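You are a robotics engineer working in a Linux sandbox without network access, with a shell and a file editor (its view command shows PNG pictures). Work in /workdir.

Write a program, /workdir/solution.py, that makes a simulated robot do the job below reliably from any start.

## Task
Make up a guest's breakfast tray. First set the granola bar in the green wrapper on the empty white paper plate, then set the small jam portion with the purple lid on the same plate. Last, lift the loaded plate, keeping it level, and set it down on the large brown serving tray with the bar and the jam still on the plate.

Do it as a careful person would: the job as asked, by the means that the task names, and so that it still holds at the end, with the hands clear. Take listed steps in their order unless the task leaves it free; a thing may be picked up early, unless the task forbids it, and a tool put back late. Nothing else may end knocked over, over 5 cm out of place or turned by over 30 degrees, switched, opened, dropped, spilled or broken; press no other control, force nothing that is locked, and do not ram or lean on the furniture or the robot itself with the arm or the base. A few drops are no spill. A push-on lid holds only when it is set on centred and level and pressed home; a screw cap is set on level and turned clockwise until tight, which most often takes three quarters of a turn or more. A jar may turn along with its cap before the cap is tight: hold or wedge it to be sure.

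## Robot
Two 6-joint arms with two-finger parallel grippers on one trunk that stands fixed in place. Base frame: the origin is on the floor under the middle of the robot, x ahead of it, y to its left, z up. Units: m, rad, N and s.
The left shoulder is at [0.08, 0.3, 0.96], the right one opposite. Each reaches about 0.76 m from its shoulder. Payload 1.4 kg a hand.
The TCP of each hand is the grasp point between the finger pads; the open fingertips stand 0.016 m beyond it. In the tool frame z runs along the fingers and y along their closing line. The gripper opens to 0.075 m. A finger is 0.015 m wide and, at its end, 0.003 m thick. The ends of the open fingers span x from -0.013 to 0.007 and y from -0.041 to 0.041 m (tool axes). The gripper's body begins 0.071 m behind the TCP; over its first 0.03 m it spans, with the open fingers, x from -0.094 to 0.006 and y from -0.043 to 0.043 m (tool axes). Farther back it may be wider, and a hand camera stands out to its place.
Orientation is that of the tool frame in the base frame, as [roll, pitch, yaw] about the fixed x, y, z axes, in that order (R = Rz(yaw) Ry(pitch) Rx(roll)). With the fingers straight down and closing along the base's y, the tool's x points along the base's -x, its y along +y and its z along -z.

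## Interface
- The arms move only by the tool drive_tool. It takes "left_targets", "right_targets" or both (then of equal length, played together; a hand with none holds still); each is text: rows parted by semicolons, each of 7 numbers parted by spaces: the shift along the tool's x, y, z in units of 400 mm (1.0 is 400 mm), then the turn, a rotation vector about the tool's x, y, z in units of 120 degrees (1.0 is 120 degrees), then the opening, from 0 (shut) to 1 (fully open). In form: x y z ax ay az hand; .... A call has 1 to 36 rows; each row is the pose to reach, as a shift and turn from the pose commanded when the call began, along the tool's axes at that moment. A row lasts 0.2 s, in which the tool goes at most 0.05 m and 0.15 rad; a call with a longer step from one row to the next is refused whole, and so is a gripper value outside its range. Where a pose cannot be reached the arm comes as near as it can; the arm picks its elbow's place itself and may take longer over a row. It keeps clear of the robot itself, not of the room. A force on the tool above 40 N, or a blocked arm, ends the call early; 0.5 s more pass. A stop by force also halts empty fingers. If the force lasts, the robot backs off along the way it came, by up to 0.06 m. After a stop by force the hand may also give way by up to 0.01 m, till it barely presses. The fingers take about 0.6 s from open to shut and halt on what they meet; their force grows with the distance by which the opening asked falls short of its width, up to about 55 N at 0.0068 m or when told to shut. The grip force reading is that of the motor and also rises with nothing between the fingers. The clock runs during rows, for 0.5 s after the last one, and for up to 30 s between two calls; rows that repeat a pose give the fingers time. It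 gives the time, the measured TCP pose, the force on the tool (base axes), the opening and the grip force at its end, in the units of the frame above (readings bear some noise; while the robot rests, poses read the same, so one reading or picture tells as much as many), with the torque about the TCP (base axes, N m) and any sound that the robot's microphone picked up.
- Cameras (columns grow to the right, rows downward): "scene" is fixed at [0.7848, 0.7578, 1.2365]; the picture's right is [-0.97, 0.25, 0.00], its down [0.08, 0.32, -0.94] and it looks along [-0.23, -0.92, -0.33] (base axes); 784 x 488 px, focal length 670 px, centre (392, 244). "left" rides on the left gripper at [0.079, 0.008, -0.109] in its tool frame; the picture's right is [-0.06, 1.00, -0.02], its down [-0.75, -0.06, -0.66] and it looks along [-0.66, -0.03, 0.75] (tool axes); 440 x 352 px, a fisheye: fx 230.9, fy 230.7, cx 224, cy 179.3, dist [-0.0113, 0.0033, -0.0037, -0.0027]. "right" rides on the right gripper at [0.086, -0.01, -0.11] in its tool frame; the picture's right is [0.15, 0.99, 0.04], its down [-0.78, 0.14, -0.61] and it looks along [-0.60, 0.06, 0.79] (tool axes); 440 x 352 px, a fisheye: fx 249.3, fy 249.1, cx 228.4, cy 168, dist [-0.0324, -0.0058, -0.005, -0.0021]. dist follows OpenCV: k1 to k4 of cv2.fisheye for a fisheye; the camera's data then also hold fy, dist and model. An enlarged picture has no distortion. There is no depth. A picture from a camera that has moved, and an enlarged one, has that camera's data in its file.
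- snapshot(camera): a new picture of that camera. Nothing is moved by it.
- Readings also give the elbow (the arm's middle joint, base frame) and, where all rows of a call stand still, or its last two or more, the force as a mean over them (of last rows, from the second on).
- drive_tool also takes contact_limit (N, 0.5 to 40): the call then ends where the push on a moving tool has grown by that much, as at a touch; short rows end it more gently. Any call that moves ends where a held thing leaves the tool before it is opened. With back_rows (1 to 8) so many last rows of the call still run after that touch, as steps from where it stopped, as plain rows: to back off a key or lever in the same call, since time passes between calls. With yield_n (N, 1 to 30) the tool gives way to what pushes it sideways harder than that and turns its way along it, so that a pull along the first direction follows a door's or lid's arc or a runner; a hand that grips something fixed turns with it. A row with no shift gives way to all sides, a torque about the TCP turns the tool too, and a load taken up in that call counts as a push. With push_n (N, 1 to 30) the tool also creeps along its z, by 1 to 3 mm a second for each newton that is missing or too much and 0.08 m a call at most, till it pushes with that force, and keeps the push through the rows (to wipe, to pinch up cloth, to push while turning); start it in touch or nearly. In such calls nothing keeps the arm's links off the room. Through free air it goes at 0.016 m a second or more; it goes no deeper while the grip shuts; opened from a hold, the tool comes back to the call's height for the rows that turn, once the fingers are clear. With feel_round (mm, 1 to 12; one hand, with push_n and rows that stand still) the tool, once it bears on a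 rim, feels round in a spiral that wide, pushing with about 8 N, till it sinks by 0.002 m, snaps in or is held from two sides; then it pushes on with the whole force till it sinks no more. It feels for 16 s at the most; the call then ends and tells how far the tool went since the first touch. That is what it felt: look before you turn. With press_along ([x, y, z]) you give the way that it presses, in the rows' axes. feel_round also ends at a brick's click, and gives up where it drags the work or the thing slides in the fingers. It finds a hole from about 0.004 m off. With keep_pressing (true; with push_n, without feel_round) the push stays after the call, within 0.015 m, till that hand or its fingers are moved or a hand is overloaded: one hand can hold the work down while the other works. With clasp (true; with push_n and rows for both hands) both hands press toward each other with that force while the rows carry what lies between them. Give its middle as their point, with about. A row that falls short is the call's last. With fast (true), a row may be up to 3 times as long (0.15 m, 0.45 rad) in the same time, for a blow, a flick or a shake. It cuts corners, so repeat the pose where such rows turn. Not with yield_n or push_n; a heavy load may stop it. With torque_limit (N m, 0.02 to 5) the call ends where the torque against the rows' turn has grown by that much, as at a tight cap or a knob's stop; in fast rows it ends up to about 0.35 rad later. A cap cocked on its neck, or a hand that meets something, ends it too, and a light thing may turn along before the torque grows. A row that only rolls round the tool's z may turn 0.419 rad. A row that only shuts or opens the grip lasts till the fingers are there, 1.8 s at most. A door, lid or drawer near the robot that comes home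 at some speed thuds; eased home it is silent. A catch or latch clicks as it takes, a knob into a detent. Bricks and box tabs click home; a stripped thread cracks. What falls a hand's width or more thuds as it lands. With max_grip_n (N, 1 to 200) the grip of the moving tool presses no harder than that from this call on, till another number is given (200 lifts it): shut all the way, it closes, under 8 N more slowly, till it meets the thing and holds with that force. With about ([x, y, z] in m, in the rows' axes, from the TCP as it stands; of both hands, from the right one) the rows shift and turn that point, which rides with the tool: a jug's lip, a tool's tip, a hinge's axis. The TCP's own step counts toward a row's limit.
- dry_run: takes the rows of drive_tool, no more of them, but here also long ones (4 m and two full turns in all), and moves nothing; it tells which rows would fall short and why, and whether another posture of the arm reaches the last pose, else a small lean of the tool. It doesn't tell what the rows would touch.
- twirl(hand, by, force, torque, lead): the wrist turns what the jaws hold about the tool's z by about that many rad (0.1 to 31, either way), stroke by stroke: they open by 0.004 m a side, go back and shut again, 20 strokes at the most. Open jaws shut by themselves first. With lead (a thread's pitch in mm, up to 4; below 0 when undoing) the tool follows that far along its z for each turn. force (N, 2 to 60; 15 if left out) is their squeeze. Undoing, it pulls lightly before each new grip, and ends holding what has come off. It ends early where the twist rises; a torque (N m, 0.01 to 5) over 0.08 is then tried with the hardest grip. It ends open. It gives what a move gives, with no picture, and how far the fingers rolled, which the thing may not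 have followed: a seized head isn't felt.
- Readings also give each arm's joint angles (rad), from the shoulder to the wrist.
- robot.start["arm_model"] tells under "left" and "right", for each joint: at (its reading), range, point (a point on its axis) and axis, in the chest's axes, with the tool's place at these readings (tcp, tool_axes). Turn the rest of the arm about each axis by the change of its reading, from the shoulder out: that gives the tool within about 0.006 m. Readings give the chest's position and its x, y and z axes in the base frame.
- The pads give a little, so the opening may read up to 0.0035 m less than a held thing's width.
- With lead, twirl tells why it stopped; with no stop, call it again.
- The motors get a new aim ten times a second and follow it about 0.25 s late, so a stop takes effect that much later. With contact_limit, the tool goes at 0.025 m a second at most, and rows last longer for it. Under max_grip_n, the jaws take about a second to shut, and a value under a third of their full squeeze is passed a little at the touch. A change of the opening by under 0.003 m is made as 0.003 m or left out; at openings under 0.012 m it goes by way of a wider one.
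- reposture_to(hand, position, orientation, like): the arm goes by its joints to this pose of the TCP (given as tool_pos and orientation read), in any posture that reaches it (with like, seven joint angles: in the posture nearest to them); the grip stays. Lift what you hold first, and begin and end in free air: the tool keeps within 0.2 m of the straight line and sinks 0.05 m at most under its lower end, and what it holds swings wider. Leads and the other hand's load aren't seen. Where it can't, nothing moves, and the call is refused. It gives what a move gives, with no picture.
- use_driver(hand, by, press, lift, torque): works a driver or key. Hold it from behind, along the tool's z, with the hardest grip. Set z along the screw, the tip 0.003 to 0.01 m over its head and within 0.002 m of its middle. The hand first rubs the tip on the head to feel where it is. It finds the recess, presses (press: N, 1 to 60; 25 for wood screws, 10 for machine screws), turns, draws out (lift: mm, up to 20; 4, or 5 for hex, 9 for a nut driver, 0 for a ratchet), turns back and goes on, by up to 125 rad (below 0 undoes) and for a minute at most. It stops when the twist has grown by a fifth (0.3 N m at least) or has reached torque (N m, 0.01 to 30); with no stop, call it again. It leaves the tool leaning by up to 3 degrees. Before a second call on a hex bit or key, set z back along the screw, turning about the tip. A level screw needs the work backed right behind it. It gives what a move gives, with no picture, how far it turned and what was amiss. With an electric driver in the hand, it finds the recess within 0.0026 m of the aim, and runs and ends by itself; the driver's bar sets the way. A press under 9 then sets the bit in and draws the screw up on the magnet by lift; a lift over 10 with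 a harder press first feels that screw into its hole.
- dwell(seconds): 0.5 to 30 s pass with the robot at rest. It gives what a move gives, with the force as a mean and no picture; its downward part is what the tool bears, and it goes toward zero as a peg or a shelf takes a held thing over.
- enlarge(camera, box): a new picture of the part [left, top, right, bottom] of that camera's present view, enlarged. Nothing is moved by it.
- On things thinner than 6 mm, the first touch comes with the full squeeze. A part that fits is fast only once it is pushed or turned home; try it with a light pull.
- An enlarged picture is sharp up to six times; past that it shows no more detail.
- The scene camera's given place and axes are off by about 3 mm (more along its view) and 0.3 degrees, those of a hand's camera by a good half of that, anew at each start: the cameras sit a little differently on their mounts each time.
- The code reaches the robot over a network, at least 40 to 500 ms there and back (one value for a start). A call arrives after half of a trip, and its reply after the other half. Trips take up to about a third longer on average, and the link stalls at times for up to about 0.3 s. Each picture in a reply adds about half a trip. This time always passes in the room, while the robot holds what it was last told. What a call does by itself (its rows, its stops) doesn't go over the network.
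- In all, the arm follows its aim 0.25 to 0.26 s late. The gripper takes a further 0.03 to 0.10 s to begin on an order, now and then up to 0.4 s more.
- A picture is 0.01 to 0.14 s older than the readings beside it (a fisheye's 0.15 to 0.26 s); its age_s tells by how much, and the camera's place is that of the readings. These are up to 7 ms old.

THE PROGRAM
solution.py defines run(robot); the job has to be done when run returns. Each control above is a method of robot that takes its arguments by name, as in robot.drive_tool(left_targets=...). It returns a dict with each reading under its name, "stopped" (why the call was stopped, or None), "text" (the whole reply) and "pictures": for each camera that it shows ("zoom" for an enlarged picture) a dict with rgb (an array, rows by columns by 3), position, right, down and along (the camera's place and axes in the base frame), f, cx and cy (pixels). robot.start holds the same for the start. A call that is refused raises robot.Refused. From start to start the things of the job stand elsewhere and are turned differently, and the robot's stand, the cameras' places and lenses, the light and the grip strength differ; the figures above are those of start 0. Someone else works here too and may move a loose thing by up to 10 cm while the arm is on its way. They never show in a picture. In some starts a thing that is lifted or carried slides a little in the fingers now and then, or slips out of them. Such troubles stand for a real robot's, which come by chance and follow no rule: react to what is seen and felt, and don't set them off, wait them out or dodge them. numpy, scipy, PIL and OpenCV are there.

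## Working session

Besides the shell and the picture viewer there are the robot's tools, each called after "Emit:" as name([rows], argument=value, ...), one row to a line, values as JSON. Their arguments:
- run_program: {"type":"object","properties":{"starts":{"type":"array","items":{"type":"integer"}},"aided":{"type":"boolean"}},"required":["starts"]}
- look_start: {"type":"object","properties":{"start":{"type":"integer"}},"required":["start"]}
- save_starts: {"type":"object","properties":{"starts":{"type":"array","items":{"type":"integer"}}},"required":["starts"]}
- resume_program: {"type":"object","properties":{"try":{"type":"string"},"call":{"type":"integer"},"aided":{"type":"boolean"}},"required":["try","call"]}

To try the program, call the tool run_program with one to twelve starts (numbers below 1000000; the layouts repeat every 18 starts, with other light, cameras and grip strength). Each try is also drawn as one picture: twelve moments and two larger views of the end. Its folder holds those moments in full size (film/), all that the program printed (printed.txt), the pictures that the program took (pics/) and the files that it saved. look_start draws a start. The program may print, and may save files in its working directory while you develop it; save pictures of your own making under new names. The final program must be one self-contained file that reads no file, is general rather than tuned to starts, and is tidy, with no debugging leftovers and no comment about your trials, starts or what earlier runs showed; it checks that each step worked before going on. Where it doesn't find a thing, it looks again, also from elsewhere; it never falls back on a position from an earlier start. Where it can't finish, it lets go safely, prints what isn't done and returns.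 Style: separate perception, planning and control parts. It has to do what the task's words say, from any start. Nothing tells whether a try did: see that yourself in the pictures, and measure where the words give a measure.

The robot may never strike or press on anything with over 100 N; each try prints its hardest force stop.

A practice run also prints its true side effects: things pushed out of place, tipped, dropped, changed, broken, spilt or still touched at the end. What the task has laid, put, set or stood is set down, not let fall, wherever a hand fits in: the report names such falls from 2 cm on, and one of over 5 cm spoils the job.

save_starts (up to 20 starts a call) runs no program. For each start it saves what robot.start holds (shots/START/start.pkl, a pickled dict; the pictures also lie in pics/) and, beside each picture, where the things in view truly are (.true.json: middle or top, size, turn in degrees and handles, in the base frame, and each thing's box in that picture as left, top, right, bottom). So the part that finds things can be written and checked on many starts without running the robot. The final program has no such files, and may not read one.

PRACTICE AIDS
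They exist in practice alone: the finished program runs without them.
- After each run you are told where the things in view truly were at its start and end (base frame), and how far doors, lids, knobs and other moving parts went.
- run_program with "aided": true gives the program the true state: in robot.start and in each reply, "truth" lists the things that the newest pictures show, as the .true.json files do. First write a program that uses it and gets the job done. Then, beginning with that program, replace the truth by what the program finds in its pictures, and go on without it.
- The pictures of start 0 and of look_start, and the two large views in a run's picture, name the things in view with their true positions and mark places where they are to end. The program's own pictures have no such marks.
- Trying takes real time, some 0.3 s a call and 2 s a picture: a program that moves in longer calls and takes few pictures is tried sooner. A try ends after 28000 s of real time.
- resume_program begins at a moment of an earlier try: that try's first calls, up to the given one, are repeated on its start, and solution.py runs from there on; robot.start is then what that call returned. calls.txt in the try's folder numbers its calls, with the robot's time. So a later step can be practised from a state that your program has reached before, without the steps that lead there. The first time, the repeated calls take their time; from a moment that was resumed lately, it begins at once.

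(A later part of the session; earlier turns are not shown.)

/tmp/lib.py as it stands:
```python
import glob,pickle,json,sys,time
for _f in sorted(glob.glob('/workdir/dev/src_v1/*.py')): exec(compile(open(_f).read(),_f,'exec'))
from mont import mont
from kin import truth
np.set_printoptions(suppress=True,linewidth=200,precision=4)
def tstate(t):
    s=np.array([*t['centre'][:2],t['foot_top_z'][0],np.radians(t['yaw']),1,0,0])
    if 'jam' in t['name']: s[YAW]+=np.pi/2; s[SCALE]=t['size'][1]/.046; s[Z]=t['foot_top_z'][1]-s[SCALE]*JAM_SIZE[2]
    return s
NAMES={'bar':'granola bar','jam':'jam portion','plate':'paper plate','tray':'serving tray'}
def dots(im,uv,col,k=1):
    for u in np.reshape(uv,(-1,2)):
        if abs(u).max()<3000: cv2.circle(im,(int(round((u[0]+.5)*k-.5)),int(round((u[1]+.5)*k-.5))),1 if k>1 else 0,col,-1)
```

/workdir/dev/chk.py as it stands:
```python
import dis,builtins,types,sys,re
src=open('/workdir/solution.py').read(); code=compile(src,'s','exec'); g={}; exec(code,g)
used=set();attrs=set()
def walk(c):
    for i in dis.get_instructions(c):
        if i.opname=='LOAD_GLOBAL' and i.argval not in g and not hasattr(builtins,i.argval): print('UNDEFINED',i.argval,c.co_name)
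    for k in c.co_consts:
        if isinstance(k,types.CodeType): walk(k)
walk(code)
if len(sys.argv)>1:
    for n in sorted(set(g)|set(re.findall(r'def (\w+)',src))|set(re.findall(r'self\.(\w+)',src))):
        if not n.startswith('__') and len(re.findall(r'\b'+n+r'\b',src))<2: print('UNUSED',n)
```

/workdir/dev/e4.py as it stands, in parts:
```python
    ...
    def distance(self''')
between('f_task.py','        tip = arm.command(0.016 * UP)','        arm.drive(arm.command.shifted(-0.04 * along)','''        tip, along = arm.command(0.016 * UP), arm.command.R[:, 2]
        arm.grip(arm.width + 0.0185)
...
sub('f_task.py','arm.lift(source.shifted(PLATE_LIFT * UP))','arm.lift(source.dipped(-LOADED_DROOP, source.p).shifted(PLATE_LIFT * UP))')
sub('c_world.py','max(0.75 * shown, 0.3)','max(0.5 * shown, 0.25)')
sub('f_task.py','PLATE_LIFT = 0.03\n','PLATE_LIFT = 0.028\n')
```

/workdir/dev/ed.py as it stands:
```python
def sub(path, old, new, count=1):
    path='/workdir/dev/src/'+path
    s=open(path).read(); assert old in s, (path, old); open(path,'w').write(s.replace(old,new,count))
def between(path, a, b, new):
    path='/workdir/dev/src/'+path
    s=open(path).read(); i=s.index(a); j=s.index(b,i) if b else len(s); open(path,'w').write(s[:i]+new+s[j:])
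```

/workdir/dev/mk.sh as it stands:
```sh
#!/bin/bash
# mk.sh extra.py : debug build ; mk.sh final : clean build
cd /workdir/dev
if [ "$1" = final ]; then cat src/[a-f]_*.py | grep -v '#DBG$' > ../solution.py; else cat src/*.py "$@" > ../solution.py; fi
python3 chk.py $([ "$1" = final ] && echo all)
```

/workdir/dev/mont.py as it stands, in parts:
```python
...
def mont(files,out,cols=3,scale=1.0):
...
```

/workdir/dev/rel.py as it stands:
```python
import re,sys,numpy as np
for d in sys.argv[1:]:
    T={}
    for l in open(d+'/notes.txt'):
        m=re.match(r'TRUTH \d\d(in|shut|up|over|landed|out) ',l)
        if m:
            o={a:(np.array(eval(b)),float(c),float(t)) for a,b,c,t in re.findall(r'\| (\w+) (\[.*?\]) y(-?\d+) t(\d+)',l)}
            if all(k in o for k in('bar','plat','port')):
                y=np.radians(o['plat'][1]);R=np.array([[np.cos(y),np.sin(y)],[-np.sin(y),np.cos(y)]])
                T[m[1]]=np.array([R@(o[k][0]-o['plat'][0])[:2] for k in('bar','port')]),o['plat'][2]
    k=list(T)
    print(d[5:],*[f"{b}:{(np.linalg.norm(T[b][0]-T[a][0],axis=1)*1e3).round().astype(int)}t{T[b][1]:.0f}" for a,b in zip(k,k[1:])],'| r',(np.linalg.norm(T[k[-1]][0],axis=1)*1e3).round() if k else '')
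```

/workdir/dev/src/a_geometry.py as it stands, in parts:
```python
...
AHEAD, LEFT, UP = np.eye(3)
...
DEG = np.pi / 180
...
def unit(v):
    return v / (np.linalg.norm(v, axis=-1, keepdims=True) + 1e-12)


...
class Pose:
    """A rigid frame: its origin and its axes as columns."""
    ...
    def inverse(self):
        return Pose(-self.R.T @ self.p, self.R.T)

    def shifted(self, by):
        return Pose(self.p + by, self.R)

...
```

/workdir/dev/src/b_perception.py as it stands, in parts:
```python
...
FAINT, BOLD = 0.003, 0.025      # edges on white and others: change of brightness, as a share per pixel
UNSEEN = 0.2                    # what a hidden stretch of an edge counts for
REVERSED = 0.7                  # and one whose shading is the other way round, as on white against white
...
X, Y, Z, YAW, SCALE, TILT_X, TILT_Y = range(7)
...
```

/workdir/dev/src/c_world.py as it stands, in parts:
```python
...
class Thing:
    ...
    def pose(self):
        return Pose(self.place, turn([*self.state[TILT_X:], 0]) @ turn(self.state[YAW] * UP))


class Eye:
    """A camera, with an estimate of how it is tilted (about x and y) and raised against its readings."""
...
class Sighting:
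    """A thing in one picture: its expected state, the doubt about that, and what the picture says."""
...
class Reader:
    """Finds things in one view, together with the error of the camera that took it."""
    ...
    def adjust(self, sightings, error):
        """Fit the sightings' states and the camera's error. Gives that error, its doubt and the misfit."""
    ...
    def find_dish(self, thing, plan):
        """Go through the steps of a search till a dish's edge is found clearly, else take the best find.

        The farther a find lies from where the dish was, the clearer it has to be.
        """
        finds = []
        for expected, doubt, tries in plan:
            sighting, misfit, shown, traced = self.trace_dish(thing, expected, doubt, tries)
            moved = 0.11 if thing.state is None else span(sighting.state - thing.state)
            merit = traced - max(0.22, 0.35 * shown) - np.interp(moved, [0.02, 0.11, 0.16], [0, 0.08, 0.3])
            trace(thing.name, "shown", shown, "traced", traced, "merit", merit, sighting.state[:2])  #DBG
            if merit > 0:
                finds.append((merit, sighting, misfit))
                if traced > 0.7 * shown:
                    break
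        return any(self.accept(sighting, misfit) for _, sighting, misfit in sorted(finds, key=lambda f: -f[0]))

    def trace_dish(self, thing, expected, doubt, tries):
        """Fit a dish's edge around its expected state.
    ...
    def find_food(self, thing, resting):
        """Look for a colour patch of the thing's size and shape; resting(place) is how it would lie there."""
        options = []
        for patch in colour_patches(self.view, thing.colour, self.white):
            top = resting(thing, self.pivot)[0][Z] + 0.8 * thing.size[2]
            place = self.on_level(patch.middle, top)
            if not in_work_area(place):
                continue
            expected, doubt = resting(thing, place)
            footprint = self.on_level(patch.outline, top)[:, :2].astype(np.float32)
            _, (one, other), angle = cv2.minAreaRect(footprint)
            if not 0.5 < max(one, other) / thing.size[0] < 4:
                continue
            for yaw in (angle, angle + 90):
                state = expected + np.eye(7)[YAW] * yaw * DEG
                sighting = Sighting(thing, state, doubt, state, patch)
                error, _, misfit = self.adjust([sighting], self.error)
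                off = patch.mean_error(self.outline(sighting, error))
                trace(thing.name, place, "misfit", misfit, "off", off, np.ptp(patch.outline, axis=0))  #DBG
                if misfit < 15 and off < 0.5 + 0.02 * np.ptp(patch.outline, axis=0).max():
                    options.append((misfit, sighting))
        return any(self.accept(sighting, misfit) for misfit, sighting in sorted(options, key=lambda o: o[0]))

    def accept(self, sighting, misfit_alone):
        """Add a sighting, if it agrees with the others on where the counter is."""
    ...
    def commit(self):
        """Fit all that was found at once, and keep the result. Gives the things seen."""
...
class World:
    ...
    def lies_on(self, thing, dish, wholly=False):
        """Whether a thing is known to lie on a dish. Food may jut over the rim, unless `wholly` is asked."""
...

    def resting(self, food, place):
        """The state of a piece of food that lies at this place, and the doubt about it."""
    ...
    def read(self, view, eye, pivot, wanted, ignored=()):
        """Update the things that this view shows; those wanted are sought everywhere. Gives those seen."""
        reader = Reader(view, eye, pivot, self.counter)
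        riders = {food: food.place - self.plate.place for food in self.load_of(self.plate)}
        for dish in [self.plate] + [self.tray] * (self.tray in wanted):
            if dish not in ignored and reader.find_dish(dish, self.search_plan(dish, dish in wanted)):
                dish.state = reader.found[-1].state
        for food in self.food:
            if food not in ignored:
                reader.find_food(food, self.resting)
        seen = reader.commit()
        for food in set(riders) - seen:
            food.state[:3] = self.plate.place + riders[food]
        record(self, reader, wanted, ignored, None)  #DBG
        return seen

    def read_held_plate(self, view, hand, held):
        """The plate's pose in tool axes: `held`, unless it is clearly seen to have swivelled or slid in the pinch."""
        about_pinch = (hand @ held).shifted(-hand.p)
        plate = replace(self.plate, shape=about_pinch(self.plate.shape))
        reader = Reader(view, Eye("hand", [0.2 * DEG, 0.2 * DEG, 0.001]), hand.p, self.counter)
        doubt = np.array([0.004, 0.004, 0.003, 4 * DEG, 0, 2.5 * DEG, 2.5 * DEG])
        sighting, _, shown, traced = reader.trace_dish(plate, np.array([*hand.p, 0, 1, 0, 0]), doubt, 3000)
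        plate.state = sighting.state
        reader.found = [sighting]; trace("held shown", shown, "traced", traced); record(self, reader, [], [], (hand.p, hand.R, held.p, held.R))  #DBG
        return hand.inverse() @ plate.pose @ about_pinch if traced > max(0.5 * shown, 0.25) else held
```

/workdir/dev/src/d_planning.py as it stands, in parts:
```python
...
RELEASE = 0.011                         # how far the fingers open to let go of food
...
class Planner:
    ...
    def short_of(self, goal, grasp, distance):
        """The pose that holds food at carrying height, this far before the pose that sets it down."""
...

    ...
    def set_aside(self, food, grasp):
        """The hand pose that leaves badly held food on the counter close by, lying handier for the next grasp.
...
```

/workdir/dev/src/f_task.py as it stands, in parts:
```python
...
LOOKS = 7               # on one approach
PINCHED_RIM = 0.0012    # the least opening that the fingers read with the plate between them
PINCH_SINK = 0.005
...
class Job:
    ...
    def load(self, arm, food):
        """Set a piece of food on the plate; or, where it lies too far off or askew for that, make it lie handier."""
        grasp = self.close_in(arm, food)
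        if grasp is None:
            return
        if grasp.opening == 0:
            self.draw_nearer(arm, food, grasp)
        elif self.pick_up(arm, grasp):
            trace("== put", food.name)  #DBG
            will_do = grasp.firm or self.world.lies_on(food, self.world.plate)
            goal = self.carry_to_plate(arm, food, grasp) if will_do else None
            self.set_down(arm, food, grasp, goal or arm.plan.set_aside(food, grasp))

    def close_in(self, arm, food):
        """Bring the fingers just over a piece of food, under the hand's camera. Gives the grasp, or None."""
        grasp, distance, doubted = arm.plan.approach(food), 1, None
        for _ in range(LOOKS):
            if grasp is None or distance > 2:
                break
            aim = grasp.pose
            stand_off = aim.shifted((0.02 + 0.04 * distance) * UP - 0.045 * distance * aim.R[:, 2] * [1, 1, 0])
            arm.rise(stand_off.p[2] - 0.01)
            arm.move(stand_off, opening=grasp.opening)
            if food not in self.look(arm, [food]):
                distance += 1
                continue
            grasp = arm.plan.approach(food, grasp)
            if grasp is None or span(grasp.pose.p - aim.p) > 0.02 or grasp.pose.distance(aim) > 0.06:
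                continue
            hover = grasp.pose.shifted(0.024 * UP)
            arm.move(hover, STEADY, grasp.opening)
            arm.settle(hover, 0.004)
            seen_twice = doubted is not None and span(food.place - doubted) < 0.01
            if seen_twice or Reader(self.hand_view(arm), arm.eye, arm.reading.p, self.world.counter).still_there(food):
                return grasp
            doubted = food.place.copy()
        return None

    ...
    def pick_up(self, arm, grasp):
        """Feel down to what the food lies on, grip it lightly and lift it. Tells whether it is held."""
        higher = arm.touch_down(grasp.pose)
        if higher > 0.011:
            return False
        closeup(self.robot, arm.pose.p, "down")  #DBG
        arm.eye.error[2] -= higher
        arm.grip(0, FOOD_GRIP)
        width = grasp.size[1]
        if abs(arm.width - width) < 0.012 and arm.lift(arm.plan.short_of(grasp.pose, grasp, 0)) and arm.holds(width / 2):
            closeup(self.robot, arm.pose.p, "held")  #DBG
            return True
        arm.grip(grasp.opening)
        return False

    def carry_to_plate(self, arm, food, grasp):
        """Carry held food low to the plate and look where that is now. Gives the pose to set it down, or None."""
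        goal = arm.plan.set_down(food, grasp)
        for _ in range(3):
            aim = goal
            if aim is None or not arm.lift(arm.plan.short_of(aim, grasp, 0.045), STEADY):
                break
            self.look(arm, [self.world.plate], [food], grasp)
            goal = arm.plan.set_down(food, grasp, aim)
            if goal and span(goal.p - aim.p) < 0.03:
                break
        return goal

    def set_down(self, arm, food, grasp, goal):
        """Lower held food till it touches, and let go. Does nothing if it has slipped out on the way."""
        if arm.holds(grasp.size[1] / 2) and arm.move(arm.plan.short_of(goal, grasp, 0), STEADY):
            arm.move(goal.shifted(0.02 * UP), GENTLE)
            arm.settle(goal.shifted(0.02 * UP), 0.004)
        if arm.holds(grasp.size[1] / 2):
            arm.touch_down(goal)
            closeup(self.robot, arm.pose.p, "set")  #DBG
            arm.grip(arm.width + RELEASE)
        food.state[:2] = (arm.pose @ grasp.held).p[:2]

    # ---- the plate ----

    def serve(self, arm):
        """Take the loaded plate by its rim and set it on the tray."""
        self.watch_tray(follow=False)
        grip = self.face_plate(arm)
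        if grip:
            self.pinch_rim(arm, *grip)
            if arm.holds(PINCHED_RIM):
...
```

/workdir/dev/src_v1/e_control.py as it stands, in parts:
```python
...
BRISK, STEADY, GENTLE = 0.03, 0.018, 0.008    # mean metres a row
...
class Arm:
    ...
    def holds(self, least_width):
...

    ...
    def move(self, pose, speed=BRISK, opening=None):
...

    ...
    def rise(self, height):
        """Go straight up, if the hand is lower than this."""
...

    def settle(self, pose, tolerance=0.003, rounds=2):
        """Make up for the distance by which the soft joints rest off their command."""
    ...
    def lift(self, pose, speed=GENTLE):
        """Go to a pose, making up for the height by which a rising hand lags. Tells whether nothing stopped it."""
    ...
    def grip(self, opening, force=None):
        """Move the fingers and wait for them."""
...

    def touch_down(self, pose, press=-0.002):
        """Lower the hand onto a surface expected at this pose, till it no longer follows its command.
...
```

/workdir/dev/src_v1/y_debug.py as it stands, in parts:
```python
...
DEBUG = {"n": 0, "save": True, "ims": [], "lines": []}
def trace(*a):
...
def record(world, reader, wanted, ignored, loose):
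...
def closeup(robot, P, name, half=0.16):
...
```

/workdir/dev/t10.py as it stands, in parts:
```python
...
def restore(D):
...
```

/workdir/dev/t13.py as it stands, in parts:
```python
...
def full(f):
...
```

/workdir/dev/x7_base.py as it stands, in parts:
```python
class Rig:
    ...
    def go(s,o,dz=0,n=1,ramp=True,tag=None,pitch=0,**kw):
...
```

Emit:
resume_program(try="036_start52", call=82, aided=true)

```text
start 52: the program ran to its end; ended at 217 s after 69 calls; force stops 0; side effects: the hand isn't clear of bench plate; picture: runs/040_start52/film.png
truly, at the start (base frame, m): granola bar middle [0.591, 0.404, 0.881], turned 103.0 degrees; paper plate middle [0.598, 0.04, 0.881], turned -6.0 degrees; jam portion middle [0.688, 0.201, 0.88], turned 95.0 degrees; serving tray middle [0.738, -0.285, 0.882], turned 96.0 degrees
truly, at the end (base frame, m): granola bar middle [0.583, 0.022, 0.886], turned 144.0 degrees; paper plate middle [0.605, 0.054, 0.881], turned -1.0 degrees; jam portion middle [0.598, 0.06, 0.885], turned 40.0 degrees; serving tray middle [0.738, -0.285, 0.882], turned 96.0 degrees; mug middle [0.686, 0.054, 0.553], turned -80.0 degrees; plastic cup middle [0.817, 0.425, 0.92], turned 66.0 degrees
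, 0.04, 0.881] t 0 hop 0mm/0d 0mm/0d [0. 0.]
4 step
0.007            t135.7 w7.8 f0.1 z-3.3 [0.599, 0.042, 0.881] t 0 hop 2mm/1d 3mm/1d [0. 0.]
0.0035           t137.6 w3.9 f0.0 z-3.2 [0.6, 0.043, 0.882] t 1 hop 2mm/2d 2mm/0d [1. 1.]
shut             t139.8 w2.3 f8.2 z-1.2 [0.601, 0.045, 0.884] t 2 hop 0mm/0d 1mm/1d [2. 2.]
  open           t142.0 w26.5 f0.0 z-2.4 [0.601, 0.045, 0.881] t 0 hop 1mm/0d 1mm/0d [0. 0.]
0 ramp
ramp             t149.3 w2.3 f7.6 z-3.6 [0.602, 0.048, 0.883] t 2 hop 2mm/2d 2mm/1d [2. 2.]
shut             t150.9 w2.3 f8.2 z-3.6 [0.602, 0.048, 0.883] t 2 hop 0mm/0d 0mm/0d [2. 2.]
  open           t153.0 w26.5 f0.1 z-6.7 [0.603, 0.047, 0.881] t 0 hop 1mm/0d 1mm/0d [0. 0.]
4 ramp
ramp             t160.4 w2.3 f8.1 z-1.9 [0.604, 0.049, 0.882] t 1 hop 5mm/2d 9mm/1d [1. 1.]
shut             t162.1 w2.3 f8.1 z-2.0 [0.604, 0.049, 0.882] t 1 hop 0mm/0d 0mm/0d [1. 1.]
  open           t164.2 w25.4 f0.1 z-3.1 [0.603, 0.049, 0.881] t 0 hop 1mm/0d 1mm/0d [0. 0.]
7 step
0.007            t168.8 w7.4 f0.8 z-4.5 [0.604, 0.049, 0.881] t 0 hop 1mm/1d 2mm/0d [0. 0.]
0.0035           t170.8 w3.5 f2.7 z-3.1 [0.603, 0.05, 0.881] t 0 hop 3mm/1d 4mm/0d [0. 0.]
shut             t173.2 w2.7 f10.4 z0.1 [0.605, 0.051, 0.883] t 1 hop 1mm/0d 0mm/0d [1. 1.]
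  open           t175.3 w26.1 f0.0 z-2.5 [0.604, 0.051, 0.881] t 0 hop 1mm/0d 0mm/0d [0. 0.]
0 step
0.007            t179.9 w6.6 f0.1 z-2.5 [0.604, 0.051, 0.881] t 0 hop 0mm/0d 0mm/0d [0. 0.]
0.0035           t181.9 w4.3 f0.0 z-2.5 [0.605, 0.052, 0.881] t 0 hop 2mm/1d 1mm/1d [0. 0.]
shut             t184.2 w2.3 f7.5 z-2.2 [0.605, 0.052, 0.882] t 0 hop 1mm/0d 1mm/0d [0. 0.]
  open           t186.3 w25.7 f0.1 z-4.2 [0.605, 0.052, 0.881] t 0 hop 0mm/0d 0mm/0d [0. 0.]
4 step
0.007            t191.0 w7.8 f1.0 z-4.2 [0.605, 0.051, 0.881] t 0 hop 1mm/0d 1mm/1d [0. 0.]
0.0035           t193.0 w4.7 f0.5 z-2.6 [0.605, 0.052, 0.881] t 0 hop 3mm/2d 4mm/0d [0. 0.]
shut             t195.4 w2.7 f9.2 z-2.1 [0.605, 0.053, 0.881] t 0 hop 2mm/1d 3mm/2d [0. 0.]
  open           t197.4 w25.7 f0.1 z-4.8 [0.605, 0.053, 0.881] t 0 hop 0mm/0d 0mm/0d [0. 0.]
0 ramp2
ramp             t204.7 w2.3 f7.7 z-2.0 [0.605, 0.053, 0.882] t 0 hop 2mm/1d 3mm/0d [0. 0.]
  open           t206.8 w26.1 f0.0 z-5.2 [0.605, 0.053, 0.881] t 0 hop 0mm/1d 0mm/0d [0. 0.]
4 ramp2
ramp             t214.1 w2.3 f8.4 z-2.4 [0.605, 0.054, 0.881] t 0 hop 2mm/4d 9mm/3d [2. 0.]
  open           t216.2 w25.7 f0.1 z-5.9 [0.605, 0.054, 0.881] t 0 hop 0mm/0d 1mm/0d [0. 0.]
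```

```bash
cd /workdir/dev; cp -r src src_v2; cat > e5.py <<'EOF'
from ed import *
sub('c_world.py','''        """Look for a colour patch of the thing's size and shape; resting(place) is how it would lie there."""
''','''        """Look for a colour patch of the thing's size and shape; resting(thing, place) is how it would lie there.

        A partly hidden patch fits many poses; the more of it is hidden, the more the last known one is favoured.
        """
''')
sub('c_world.py','''            for yaw in (angle, angle + 90):
                state = expected + np.eye(7)[YAW] * yaw * DEG
                sighting = Sighting(thing, state, doubt, state, patch)
''','''            guesses = [(expected + np.eye(7)[YAW] * yaw * DEG, doubt, 0) for yaw in (angle, angle + 90)]
            if thing.state is not None and not patch.used.all():
                guesses.append((thing.state, doubt * [0.1, 0.1, 1, 0.1, 1, 1, 1], 8 * (1 - patch.used.mean())))
            for state, spread, favour in guesses:
                sighting = Sighting(thing, state, spread, state, patch)
''')
sub('c_world.py','''                    options.append((misfit, sighting))
        return any(self.accept(sighting, misfit) for misfit, sighting in sorted(options, key=lambda o: o[0]))
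''','''                    finds.append((favour - misfit, sighting, misfit))
        return self.accept_best(finds)

    def accept_best(self, finds):
        """Of several finds of one thing (merit, sighting, misfit), add the best that agrees with the others."""
        return any(self.accept(sighting, misfit) for _, sighting, misfit in sorted(finds, key=lambda f: -f[0]))
''')
sub('c_world.py','        options = []\n','        finds = []\n')
sub('c_world.py','''                    break
        return any(self.accept(sighting, misfit) for _, sighting, misfit in sorted(finds, key=lambda f: -f[0]))
''','''                    break
        return self.accept_best(finds)
''')
sub('c_world.py','''        for food in self.food:
            if food not in ignored:
                reader.find_food(food, self.resting)
        seen = reader.commit()
        for food in set(riders) - seen:
            food.state[:3] = self.plate.place + riders[food]
''','''        for food in self.food:
            if food in riders:
                food.state[:3] = self.plate.place + riders[food]
            if food not in ignored:
                reader.find_food(food, self.resting)
        seen = reader.commit()
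''')
between('c_world.py','    def read_held_plate',None,'''    def read_held_plate(self, view, hand, held):
        """The plate's pose in tool axes: `held`, unless it is clearly seen to have swivelled or slid in the pinch."""
        closing = hand.R[:, 1] * np.sign(hand.R[2, 1])
        tilt = np.arccos(closing[2]) * unit(np.cross(UP, closing))
        pinch = replace(self.plate, state=np.array([*hand.p, 0, 1, *tilt[:2]]))
        in_pinch = pinch.pose.inverse() @ hand @ held
        pinch.shape = in_pinch(self.plate.shape)
        reader = Reader(view, Eye("hand", [0.2 * DEG, 0.2 * DEG, 0.001]), hand.p, self.counter)
        for slide, swivel, sag, tries, clear in ((0.004, 5, 2.5, 3000, 0.5), (0.007, 20, 4, 25000, 0.7)):
            doubt = np.array([slide, slide, 0.003, swivel * DEG, 0, sag * DEG, sag * DEG])
            sighting, _, shown, traced = reader.trace_dish(pinch, pinch.state, doubt, tries)
            reader.found = [sighting]; trace("held shown", shown, "traced", traced); record(self, reader, [], [], (hand.p, hand.R, held.p, held.R))  #DBG
            if traced > max(clear * shown, 0.25):
                return hand.inverse() @ replace(pinch, state=sighting.state).pose @ in_pinch
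        return held

''')
sub('f_task.py','''            goal = self.carry_to_plate(arm, food, grasp) if will_do else None
            self.set_down(arm, food, grasp, goal or arm.plan.set_aside(food, grasp))
''','''            for _ in range(3):
                goal = self.carry_to_plate(arm, food, grasp) if will_do else None
                if self.lower(arm, grasp, goal or arm.plan.set_aside(food, grasp)) < IN_THE_WAY:
                    break
            if arm.holds(grasp.size[1] / 2):
                arm.grip(arm.width + RELEASE)
            food.state[:2] = (arm.pose @ grasp.held).p[:2]
''')
between('f_task.py','    def set_down(self','    # ---- the plate','''    def lower(self, arm, grasp, goal):
        """Lower held food till it touches, unless it has slipped out. Gives how much too high it came to rest."""
        if arm.holds(grasp.size[1] / 2) and arm.lift(arm.plan.short_of(goal, grasp, 0), STEADY):
            arm.move(goal.shifted(0.02 * UP), GENTLE)
            arm.settle(goal.shifted(0.02 * UP), 0.004)
        return arm.touch_down(goal) if arm.holds(grasp.size[1] / 2) else 0

''')
sub('f_task.py','''                arm.grip(arm.width + RELEASE)
''','''                closeup(self.robot, arm.pose.p, "set")  #DBG
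                arm.grip(arm.width + RELEASE)
''')
sub('f_task.py','if higher > 0.011:','if higher > IN_THE_WAY:')
sub('f_task.py','PINCHED_RIM = ','IN_THE_WAY = 0.012      # a hand that touches this much too high has come down on something else\nPINCHED_RIM = ')
sub('f_task.py','''        goal = arm.plan.set_down(food, grasp)
        for _ in range(3):
''','''        goal = arm.plan.set_down(food, grasp)
        arm.rise(arm.plan.short_of(grasp.pose, grasp, 0).p[2] + 0.005)
        for _ in range(3):
''')
EOF
python3 e5.py; cat t10.py
```

```text
# plate detector benchmark on saved hand looks
import os; os.environ['OMP_NUM_THREADS']=os.environ['OPENBLAS_NUM_THREADS']='1'
from lib import *
from multiprocessing import Pool
DEBUG['save']=False; cv2.setNumThreads(1)
def restore(D):
    w=World(.96);b=D['before'];w.counter=b['counter']
    for t in (w.plate,w.tray,*w.food):
        s,t.scale_doubt=b['things'][t.name];t.state=None if s is None else s.copy()
    e=Eye(b['eye'][0],[1,1,1]);e.error,e.doubt=b['eye'][1].copy(),b['eye'][2].copy()
    v=View(D['pic']);v.hidden=D['hidden']
    return w,e,v
def cases(dirs):
    for d in dirs:
        k=0
        for f in sorted(glob.glob(d+'/look*.pkl')):
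            D=pickle.load(open(f,'rb'))
            if D['held'] or not D['pic'].get('model'): continue
            k+=1
            if k<17: yield f
def one(f):
    D=pickle.load(open(f,'rb'));out=[];wanted='plate' in D['wanted']
    rng=np.random.default_rng(abs(hash(f[-14:]))%1000 if 0 else int(f[-6:-4]))
    for mode in (0,1):
        w,e,v=restore(D);ref=w.plate.place.copy();DEBUG['lines'].clear()
        if mode: w.plate.state[:3]+=rng.uniform(.05,.1)*heading(rng.uniform(0,7))
        e0=e.error.copy()
        seen=w.read(v,e,D['pivot'],[w.plate] if wanted else [],w.food)
        t=DEBUG['lines'][0].split()
        out.append((round(float(t[2]),2),round(float(t[4]),2),int(1e3*span(w.plate.place-ref)) if seen else None))
        if not mode: im=DEBUG['ims'][-1];cv2.putText(im,f[8:-4],(130,340),0,.6,(0,255,255),2);de=((e.error-e0)*[1/DEG,1/DEG,1e3]).round(1)
        if not wanted: break
    return f[8:-4],wanted,out,de,im
if __name__=='__main__':
    with Pool(2) as p: res=p.map(one,list(cases(sys.argv[1:])),1)
    bad=[]
    for f,wanted,o,de,im in res:
        a=o[0]
        if (wanted and (a[2] is None or a[1]<.55*a[0] or o[1][2] is None or o[1][2]>a[2]+8)) or (a[2] or 0)>20 or abs(de[2])>12: print(f,wanted,o,de);bad.append(im)
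    print(len(res),len(bad))
    if bad: mont(bad[:16],'m1.png',4,.85)
```

```bash
cd /workdir/dev; cat > e5.py <<'EOF'
from ed import *
sub('c_world.py','''            expected, doubt = resting(thing, place)
            footprint''','''            footprint''')
between('c_world.py','            guesses = [(expected','                error, _, misfit = self.adjust([sighting], self.error)','''            guesses = [(place, yaw * DEG, 1, 0) for yaw in (angle, angle + 90)]
            if thing.state is not None and not patch.used.all():
                guesses.append((thing.place, thing.state[YAW], 0.1, 8 * (1 - patch.used.mean())))
            for spot, yaw, freedom, favour in guesses:
                state, doubt = resting(thing, spot)
                state[YAW] = yaw
                doubt[[X, Y, YAW]] *= freedom
                sighting = Sighting(thing, state, doubt, state, patch)
''')
sub('c_world.py','''                return hand.inverse() @ replace(pinch, state=sighting.state).pose @ in_pinch
''','''                held = hand.inverse() @ replace(pinch, state=sighting.state).pose @ in_pinch
            if traced > CLEAR * shown:
                break
''')
sub('c_world.py','sag, tries, clear in ((0.004, 5, 2.5, 3000, 0.5), (0.007, 20, 4, 25000, 0.7))','sag, tries, needed in ((0.004, 5, 2.5, 3000, 0.5), (0.007, 20, 4, 25000, CLEAR))')
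sub('c_world.py','max(clear * shown','max(needed * shown')
sub('c_world.py','if traced > 0.7 * shown','if traced > CLEAR * shown')
sub('b_perception.py','UNSEEN = 0.2 ','CLEAR = 0.7                     # the share of an edge in view that shows when it is found beyond doubt\nUNSEEN = 0.2 ')
sub('f_task.py','''        arm.rise(arm.plan.short_of(grasp.pose, grasp, 0).p[2] + 0.005)
''','')
between('f_task.py','            will_do = grasp.firm','    def close_in','''            self.set_down(arm, food, grasp)

''')
sub('f_task.py','    def carry_to_plate(','''    def set_down(self, arm, food, grasp):
        """Set held food on a free spot of the plate or, if the hold will not do for that, aside; and let go."""
        will_do = grasp.firm or self.world.lies_on(food, self.world.plate)
        for tries_left in (2, 1, 0):
            goal = self.carry_to_plate(arm, food, grasp) if will_do else None
            if self.lower(arm, grasp, goal or arm.plan.set_aside(food, grasp)) < IN_THE_WAY or not tries_left:
                break
            arm.lift(arm.plan.short_of(arm.pose, grasp, 0))
        if arm.holds(grasp.size[1] / 2):
            closeup(self.robot, arm.pose.p, "set")  #DBG
            arm.grip(arm.width + RELEASE)
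        food.state[:2] = (arm.pose @ grasp.held).p[:2]

    def carry_to_plate(''')
EOF
python3 e5.py; ./mk.sh && python3 -c "import sys; sys.path.insert(0,'..'); import solution"; cat lib.py | head -20; cat > t16.py <<'EOF'
# replay held-plate looks
from t10 import *
def one(f):
    D=pickle.load(open(f,'rb'))
    if not D['held']: return None
    w,e,v=restore(D);DEBUG['lines'].clear();DEBUG['ims'].clear()
    hand=Pose(*D['held'][:2]);held=Pose(*D['held'][2:])
    new=w.read_held_plate(v,hand,held)
    L=[l.split() for l in DEBUG['lines'] if l.startswith('held shown')]
    ims=[]
    for im in DEBUG['ims']: cv2.putText(im,f[8:-4],(130,340),0,.6,(0,255,255),2);ims.append(im)
    return f[8:-4],[(round(float(l[2]),2),round(float(l[4])/float(l[2]),2)) for l in L],(1e3*(new.p-held.p)).round(0),np.degrees(np.arccos(min(1,new.R[:,2]@held.R[:,2]))).round(1),ims
if __name__=='__main__':
    fs=[f for d in sys.argv[1:] for f in sorted(glob.glob(d+'/look*.pkl'))]
    with Pool(2) as p: res=[r for r in p.map(one,fs,1) if r]
    bad=[]
    for r in res:
        if len(r[1])>1 or r[3]>3.5: print(*r[:4])
        if len(r[1])>1: bad+=r[4]
    print(len(res))
    if bad: mont(bad[:24],'m1.png',6,.7)
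EOF
time python3 t16.py ../runs/029_* ../runs/036_*
```

```text
import glob,pickle,json,sys,time
for _f in sorted(glob.glob('/workdir/dev/src/*.py')): exec(compile(open(_f).read(),_f,'exec'))
from mont import mont
from kin import truth
np.set_printoptions(suppress=True,linewidth=200,precision=4)
def tstate(t):
    s=np.array([*t['centre'][:2],t['foot_top_z'][0],np.radians(t['yaw']),1,0,0])
    if 'jam' in t['name']: s[YAW]+=np.pi/2; s[SCALE]=t['size'][1]/.046; s[Z]=t['foot_top_z'][1]-s[SCALE]*JAM_SIZE[2]
    return s
NAMES={'bar':'granola bar','jam':'jam portion','plate':'paper plate','tray':'serving tray'}
def dots(im,uv,col,k=1):
    for u in np.reshape(uv,(-1,2)):
        if abs(u).max()<3000: cv2.circle(im,(int(round((u[0]+.5)*k-.5)),int(round((u[1]+.5)*k-.5))),1 if k>1 else 0,col,-1)
029_start23/look15 [(0.43, 0.7), (0.43, 0.69)] [  5. -17.  -7.] 8.7
029_start23/look17 [(0.43, 0.59), (0.37, 0.77)] [-11.  -4.  -1.] 2.1
029_start38/look15 [(0.7, 0.52), (0.7, 0.53)] [  4. -10.  -2.] 5.7
029_start38/look17 [(0.65, 0.77)] [-22.   3.   1.] 8.2
029_start47/look13 [(0.6, 0.67), (0.63, 0.59)] [3. 1. 0.] 0.6
029_start47/look15 [(0.65, 0.55), (0.63, 0.74)] [ 2. -9.  3.] 4.5
029_start62/look17 [(0.48, 0.57), (0.48, 0.59)] [ 4. -9. -2.] 4.3
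029_start75/look13 [(0.52, 0.58), (0.52, 0.58)] [ -2. -12.  -5.] 7.2
036_start38/look15 [(0.73, 0.55), (0.73, 0.55)] [ 2. -9. -1.] 4.2
036_start38/look17 [(0.7, 0.92)] [1. 7. 3.] 4.5
036_start40/look22 [(0.63, 0.81)] [-38.   7.  -5.] 9.2
036_start41/look24 [(0.72, 0.95)] [-3.  7.  4.] 4.6
036_start42/look13 [(0.55, 0.67), (0.65, 0.44)] [-1. -4.  1.] 2.1
036_start43/look15 [(0.67, 0.88)] [-24.   4.  -0.] 7.1
036_start44/look16 [(0.58, 0.64), (0.65, 0.51)] [  4. -10.  -2.] 4.0
036_start44/look18 [(0.73, 0.91)] [-7.  7.  3.] 4.3
036_start75/look13 [(0.53, 0.59), (0.52, 0.6)] [  1. -11.  -2.] 5.1
036_start75/look15 [(0.5, 0.81)] [-3.  8.  4.] 4.8
49
real	0m18.895s
user	0m33.286s
sys	0m2.644s
```

View /workdir/dev/m1.png

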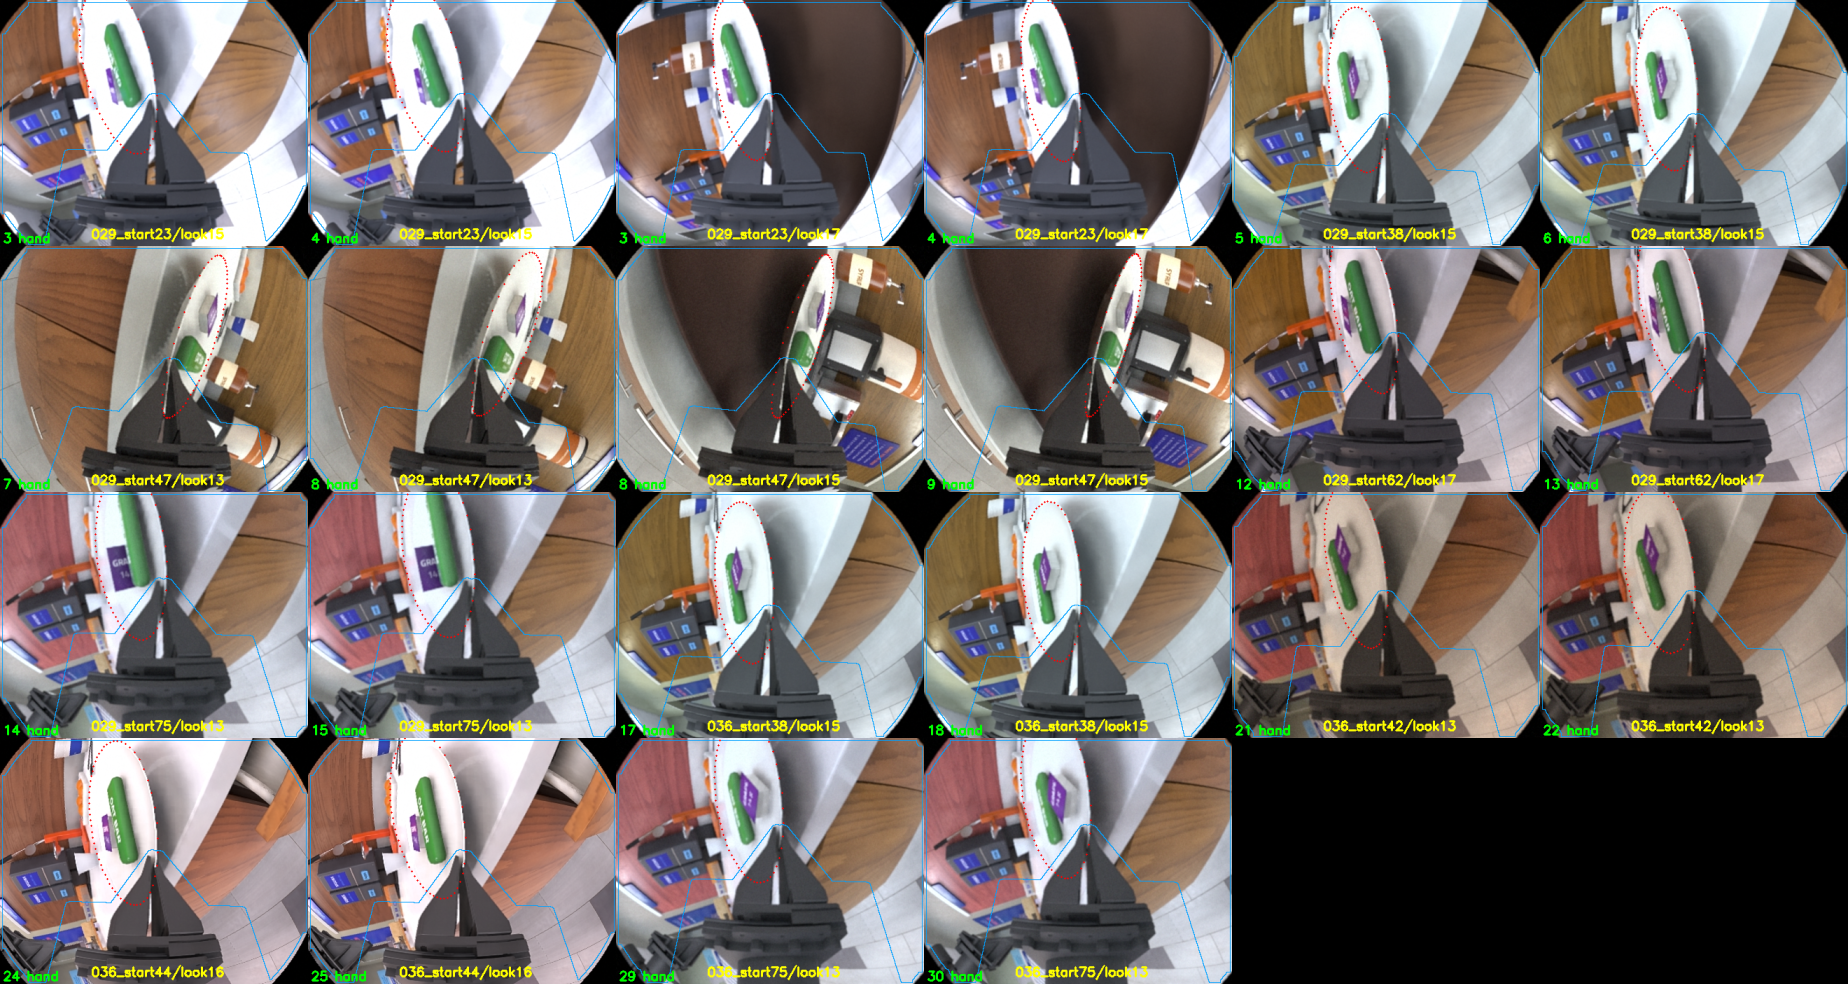

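```bash
cd /workdir/dev; python3 rel.py ../runs/029_*; cat tilt.py
```

```text
ns/029_start10 shut:[2 6]t2 up:[0 2]t2 over:[1 1]t2 landed:[1 1]t2 out:[0 0]t0 | r [27. 34.]
ns/029_start108 shut:[ 3 13]t2 up:[0 1]t1 over:[1 1]t2 landed:[1 1]t3 out:[1 0]t0 | r [27. 29.]
ns/029_start23 shut:[2 0]t1 up:[1 1]t4 over:[1 1]t3 landed:[1 1]t4 out:[1 1]t0 | r [23. 30.]
ns/029_start38 shut:[4 1]t2 up:[24  9]t4 over:[11  5]t8 landed:[3 1]t8 out:[6 1]t0 | r [33. 19.]
ns/029_start45 shut:[2 7]t2 up:[1 1]t1 over:[1 0]t1 landed:[1 0]t2 out:[0 0]t0 | r [25. 33.]
ns/029_start47 shut:[1 3]t1 up:[1 0]t2 over:[2 2]t3 landed:[1 0]t3 out:[1 1]t0 | r [29. 31.]
ns/029_start49 shut:[2 4]t1 up:[0 0]t1 over:[0 0]t1 landed:[1 0]t1 out:[1 1]t0 | r [33. 27.]
ns/029_start51 shut:[1 6]t2 up:[0 0]t3 over:[0 0]t2 landed:[1 0]t2 out:[0 1]t0 | r [28. 22.]
ns/029_start52 shut:[14 10]t3 up:[0 1]t4 over:[1 0]t2 landed:[1 1]t3 out:[0 1]t0 | r [13. 41.]
ns/029_start62 shut:[4 9]t2 up:[1 2]t1 over:[1 1]t4 landed:[1 0]t3 out:[1 0]t0 | r [25. 39.]
ns/029_start75 shut:[13 39]t2 up:[0 1]t1 over:[1 1]t4 landed:[1 1]t4 out:[7 2]t0 | r [40. 24.]
ns/029_start96 shut:[3 3]t2 up:[1 1]t4 over:[0 0]t3 landed:[1 0]t3 out:[1 1]t0 | r [22. 34.]
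import re,sys,numpy as np
arr=lambda s:np.array(s.split(),float)
for d in sys.argv[1:]:
    out=[];p=None
    for l in open(d+'/notes.txt'):
        m=re.match(r'[lr] t .* true \[(.*?)\]',l)
        if m: p=arr(m[1])
        if l.startswith('held ['): h=arr(re.findall(r'\[(.*?)\]',l)[1]);out.append(f"held({np.degrees(np.arcsin(-h[2]))-28:.1f},{np.degrees(h[0]):.1f})")
        m=re.match(r'TRUTH \d\d(in|shut|up|over|landed) ',l)
        if m:
            o={a:(np.array(eval(b)),float(t)) for a,b,c,t in re.findall(r'\| (\w+) (\[.*?\]) y(-?\d+) t(\d+)',l)}
            if 'plat' not in o: continue
            if m[1]=='in': z0=o['plat'][0][2];continue
            if m[1]=='shut': r0=o['plat'][0][2]-p[2];out.append(f"dz{(o['plat'][0][2]-z0)*1e3:.0f}")
            out.append(f"{m[1]} t{o['plat'][1]:.0f} {np.degrees((o['plat'][0][2]-p[2]-r0)/.098):+.1f}")
    print(d[8:].ljust(13),' | '.join(out))
```

```bash
cd /workdir/dev; cat > e5.py <<'EOF'
from ed import *
between('c_world.py','        for slide, swivel',None,'''        doubt = np.array([0.004, 0.004, 0.003, 9 * DEG, 0, 2 * DEG, 2 * DEG])
        sighting, _, shown, traced = reader.trace_dish(pinch, pinch.state, doubt, 8000)
        pinch.state = sighting.state
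        reader.found = [sighting]; trace("held shown", shown, "traced", traced); record(self, reader, [], [], (hand.p, hand.R, held.p, held.R))  #DBG
        return hand.inverse() @ pinch.pose @ in_pinch if traced > max(CLEAR * shown, 0.36) else held

''')
EOF
python3 e5.py; sed -i 's/if len(r\[1\])>1 or r\[3\]>3.5: print/if r[1][0][1]<.75 or r[3]>3.5: print/; s/if len(r\[1\])>1: bad/if r[1][0][1]<.75 or r[3]>3.5: bad/' t16.py; python3 t16.py ../runs/02[6-9]_* ../runs/036_*
```

```text
028_start24/look13 [(0.68, 0.69)] [0. 0. 0.] 0.0
028_start75/look20 [(0.48, 0.57)] [0. 0. 0.] 0.0
028_start75/look22 [(0.43, 0.6)] [0. 0. 0.] 0.0
028_start86/look15 [(0.58, 0.54)] [0. 0. 0.] 0.0
028_start86/look17 [(0.57, 0.73)] [-0. -0.  0.] 1.4
028_start96/look13 [(0.55, 0.49)] [0. 0. 0.] 0.0
029_start23/look15 [(0.43, 0.59)] [0. 0. 0.] 0.0
029_start38/look15 [(0.68, 0.53)] [0. 0. 0.] 0.0
029_start38/look17 [(0.67, 0.77)] [-22.   3.   1.] 8.2
029_start47/look13 [(0.6, 0.66)] [0. 0. 0.] 0.0
029_start47/look15 [(0.65, 0.56)] [0. 0. 0.] 0.0
029_start62/look17 [(0.48, 0.65)] [0. 0. 0.] 0.0
029_start75/look13 [(0.52, 0.55)] [0. 0. 0.] 0.0
036_start38/look15 [(0.72, 0.52)] [0. 0. 0.] 0.0
036_start38/look17 [(0.7, 0.92)] [1. 7. 4.] 4.4
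036_start40/look22 [(0.63, 0.82)] [-38.   7.  -6.] 9.2
036_start41/look24 [(0.72, 0.95)] [-3.  7.  4.] 4.5
036_start42/look13 [(0.58, 0.51)] [0. 0. 0.] 0.0
036_start43/look15 [(0.67, 0.88)] [-24.   4.  -1.] 7.1
036_start44/look16 [(0.63, 0.49)] [0. 0. 0.] 0.0
036_start44/look18 [(0.73, 0.91)] [-7.  7.  3.] 4.3
036_start75/look13 [(0.52, 0.53)] [0. 0. 0.] 0.0
036_start75/look15 [(0.5, 0.81)] [-3.  8.  4.] 4.7
63
```

View /workdir/dev/m1.png

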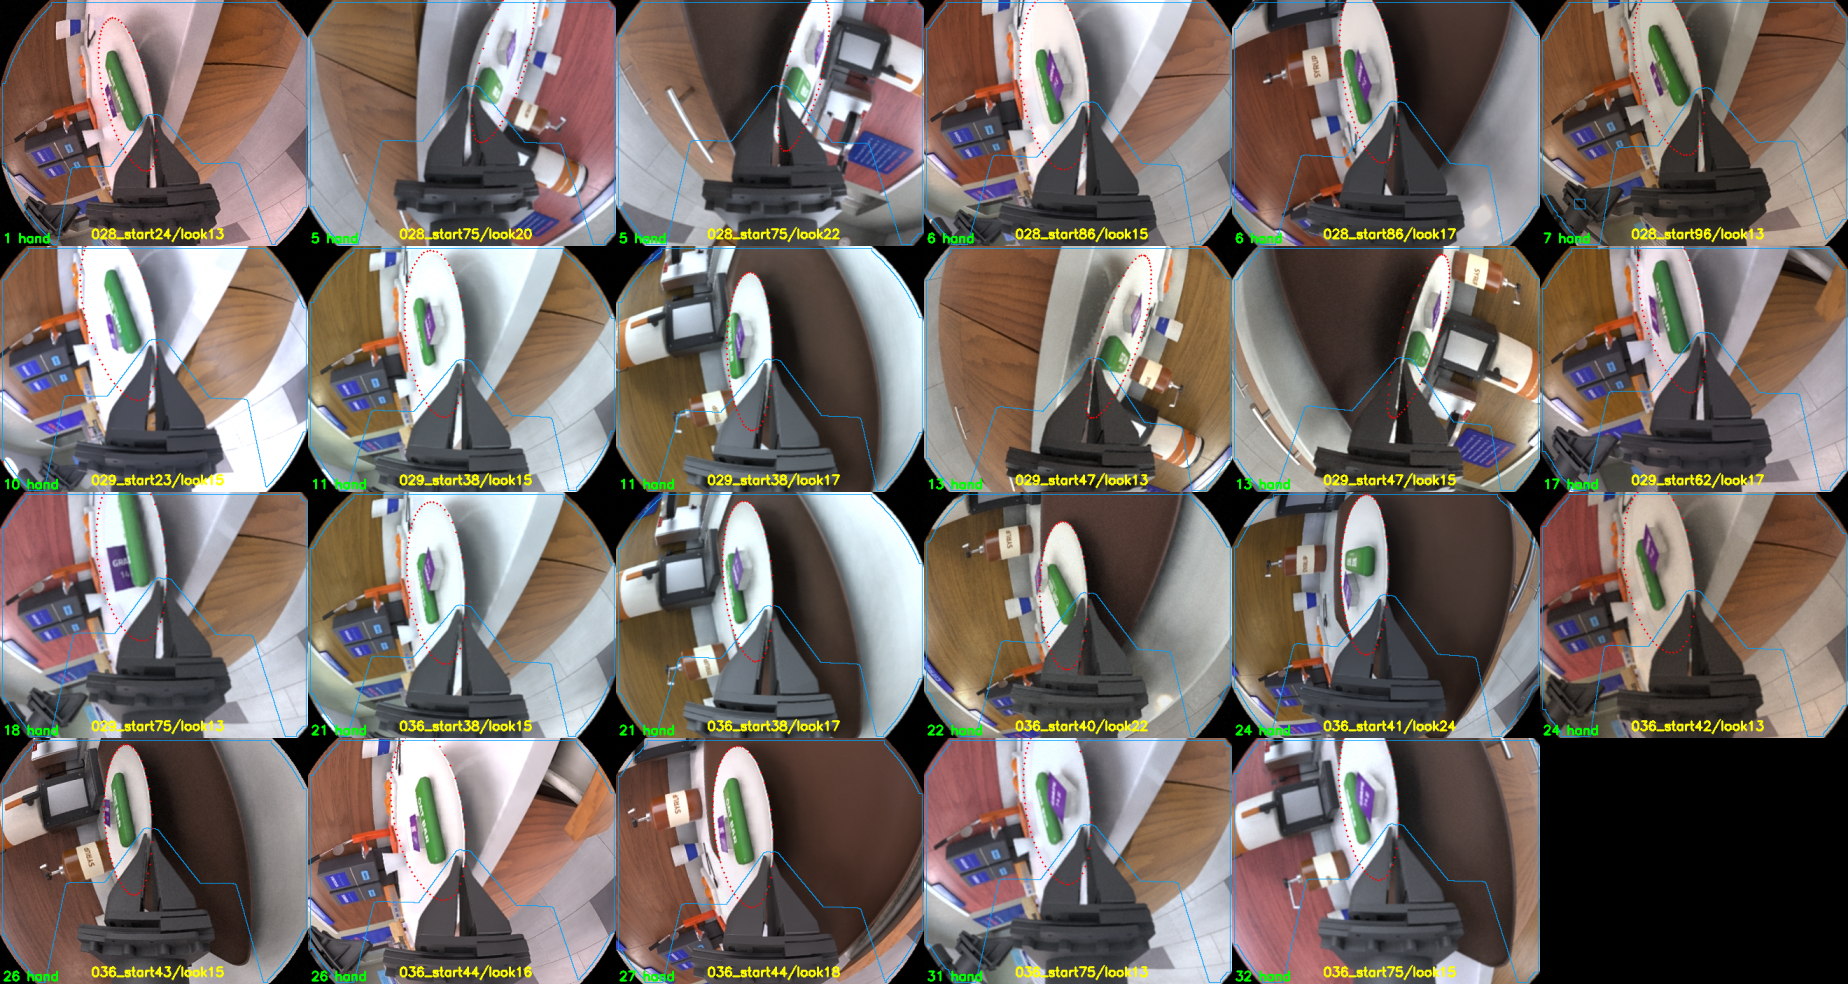

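```bash
cd /workdir/dev; time python3 t13.py ../runs/036_* ../runs/029_start{10,45,47,49,51,96}; ./mk.sh && python3 -c "import sys; sys.path.insert(0,'..'); import solution"
```

```text
036_start38/look10 ['jam portion 13']
036_start38/look19 ['miss granola bar']
036_start40/look11 ['granola bar 27']
036_start40/look13 ['granola bar 25']
036_start40/look24 ['jam portion 24']
036_start43/look18 ['miss jam portion']
029_start51/look07 ['granola bar 29']
340 7
real	1m59.082s
user	3m35.952s
sys	0m16.061s
```

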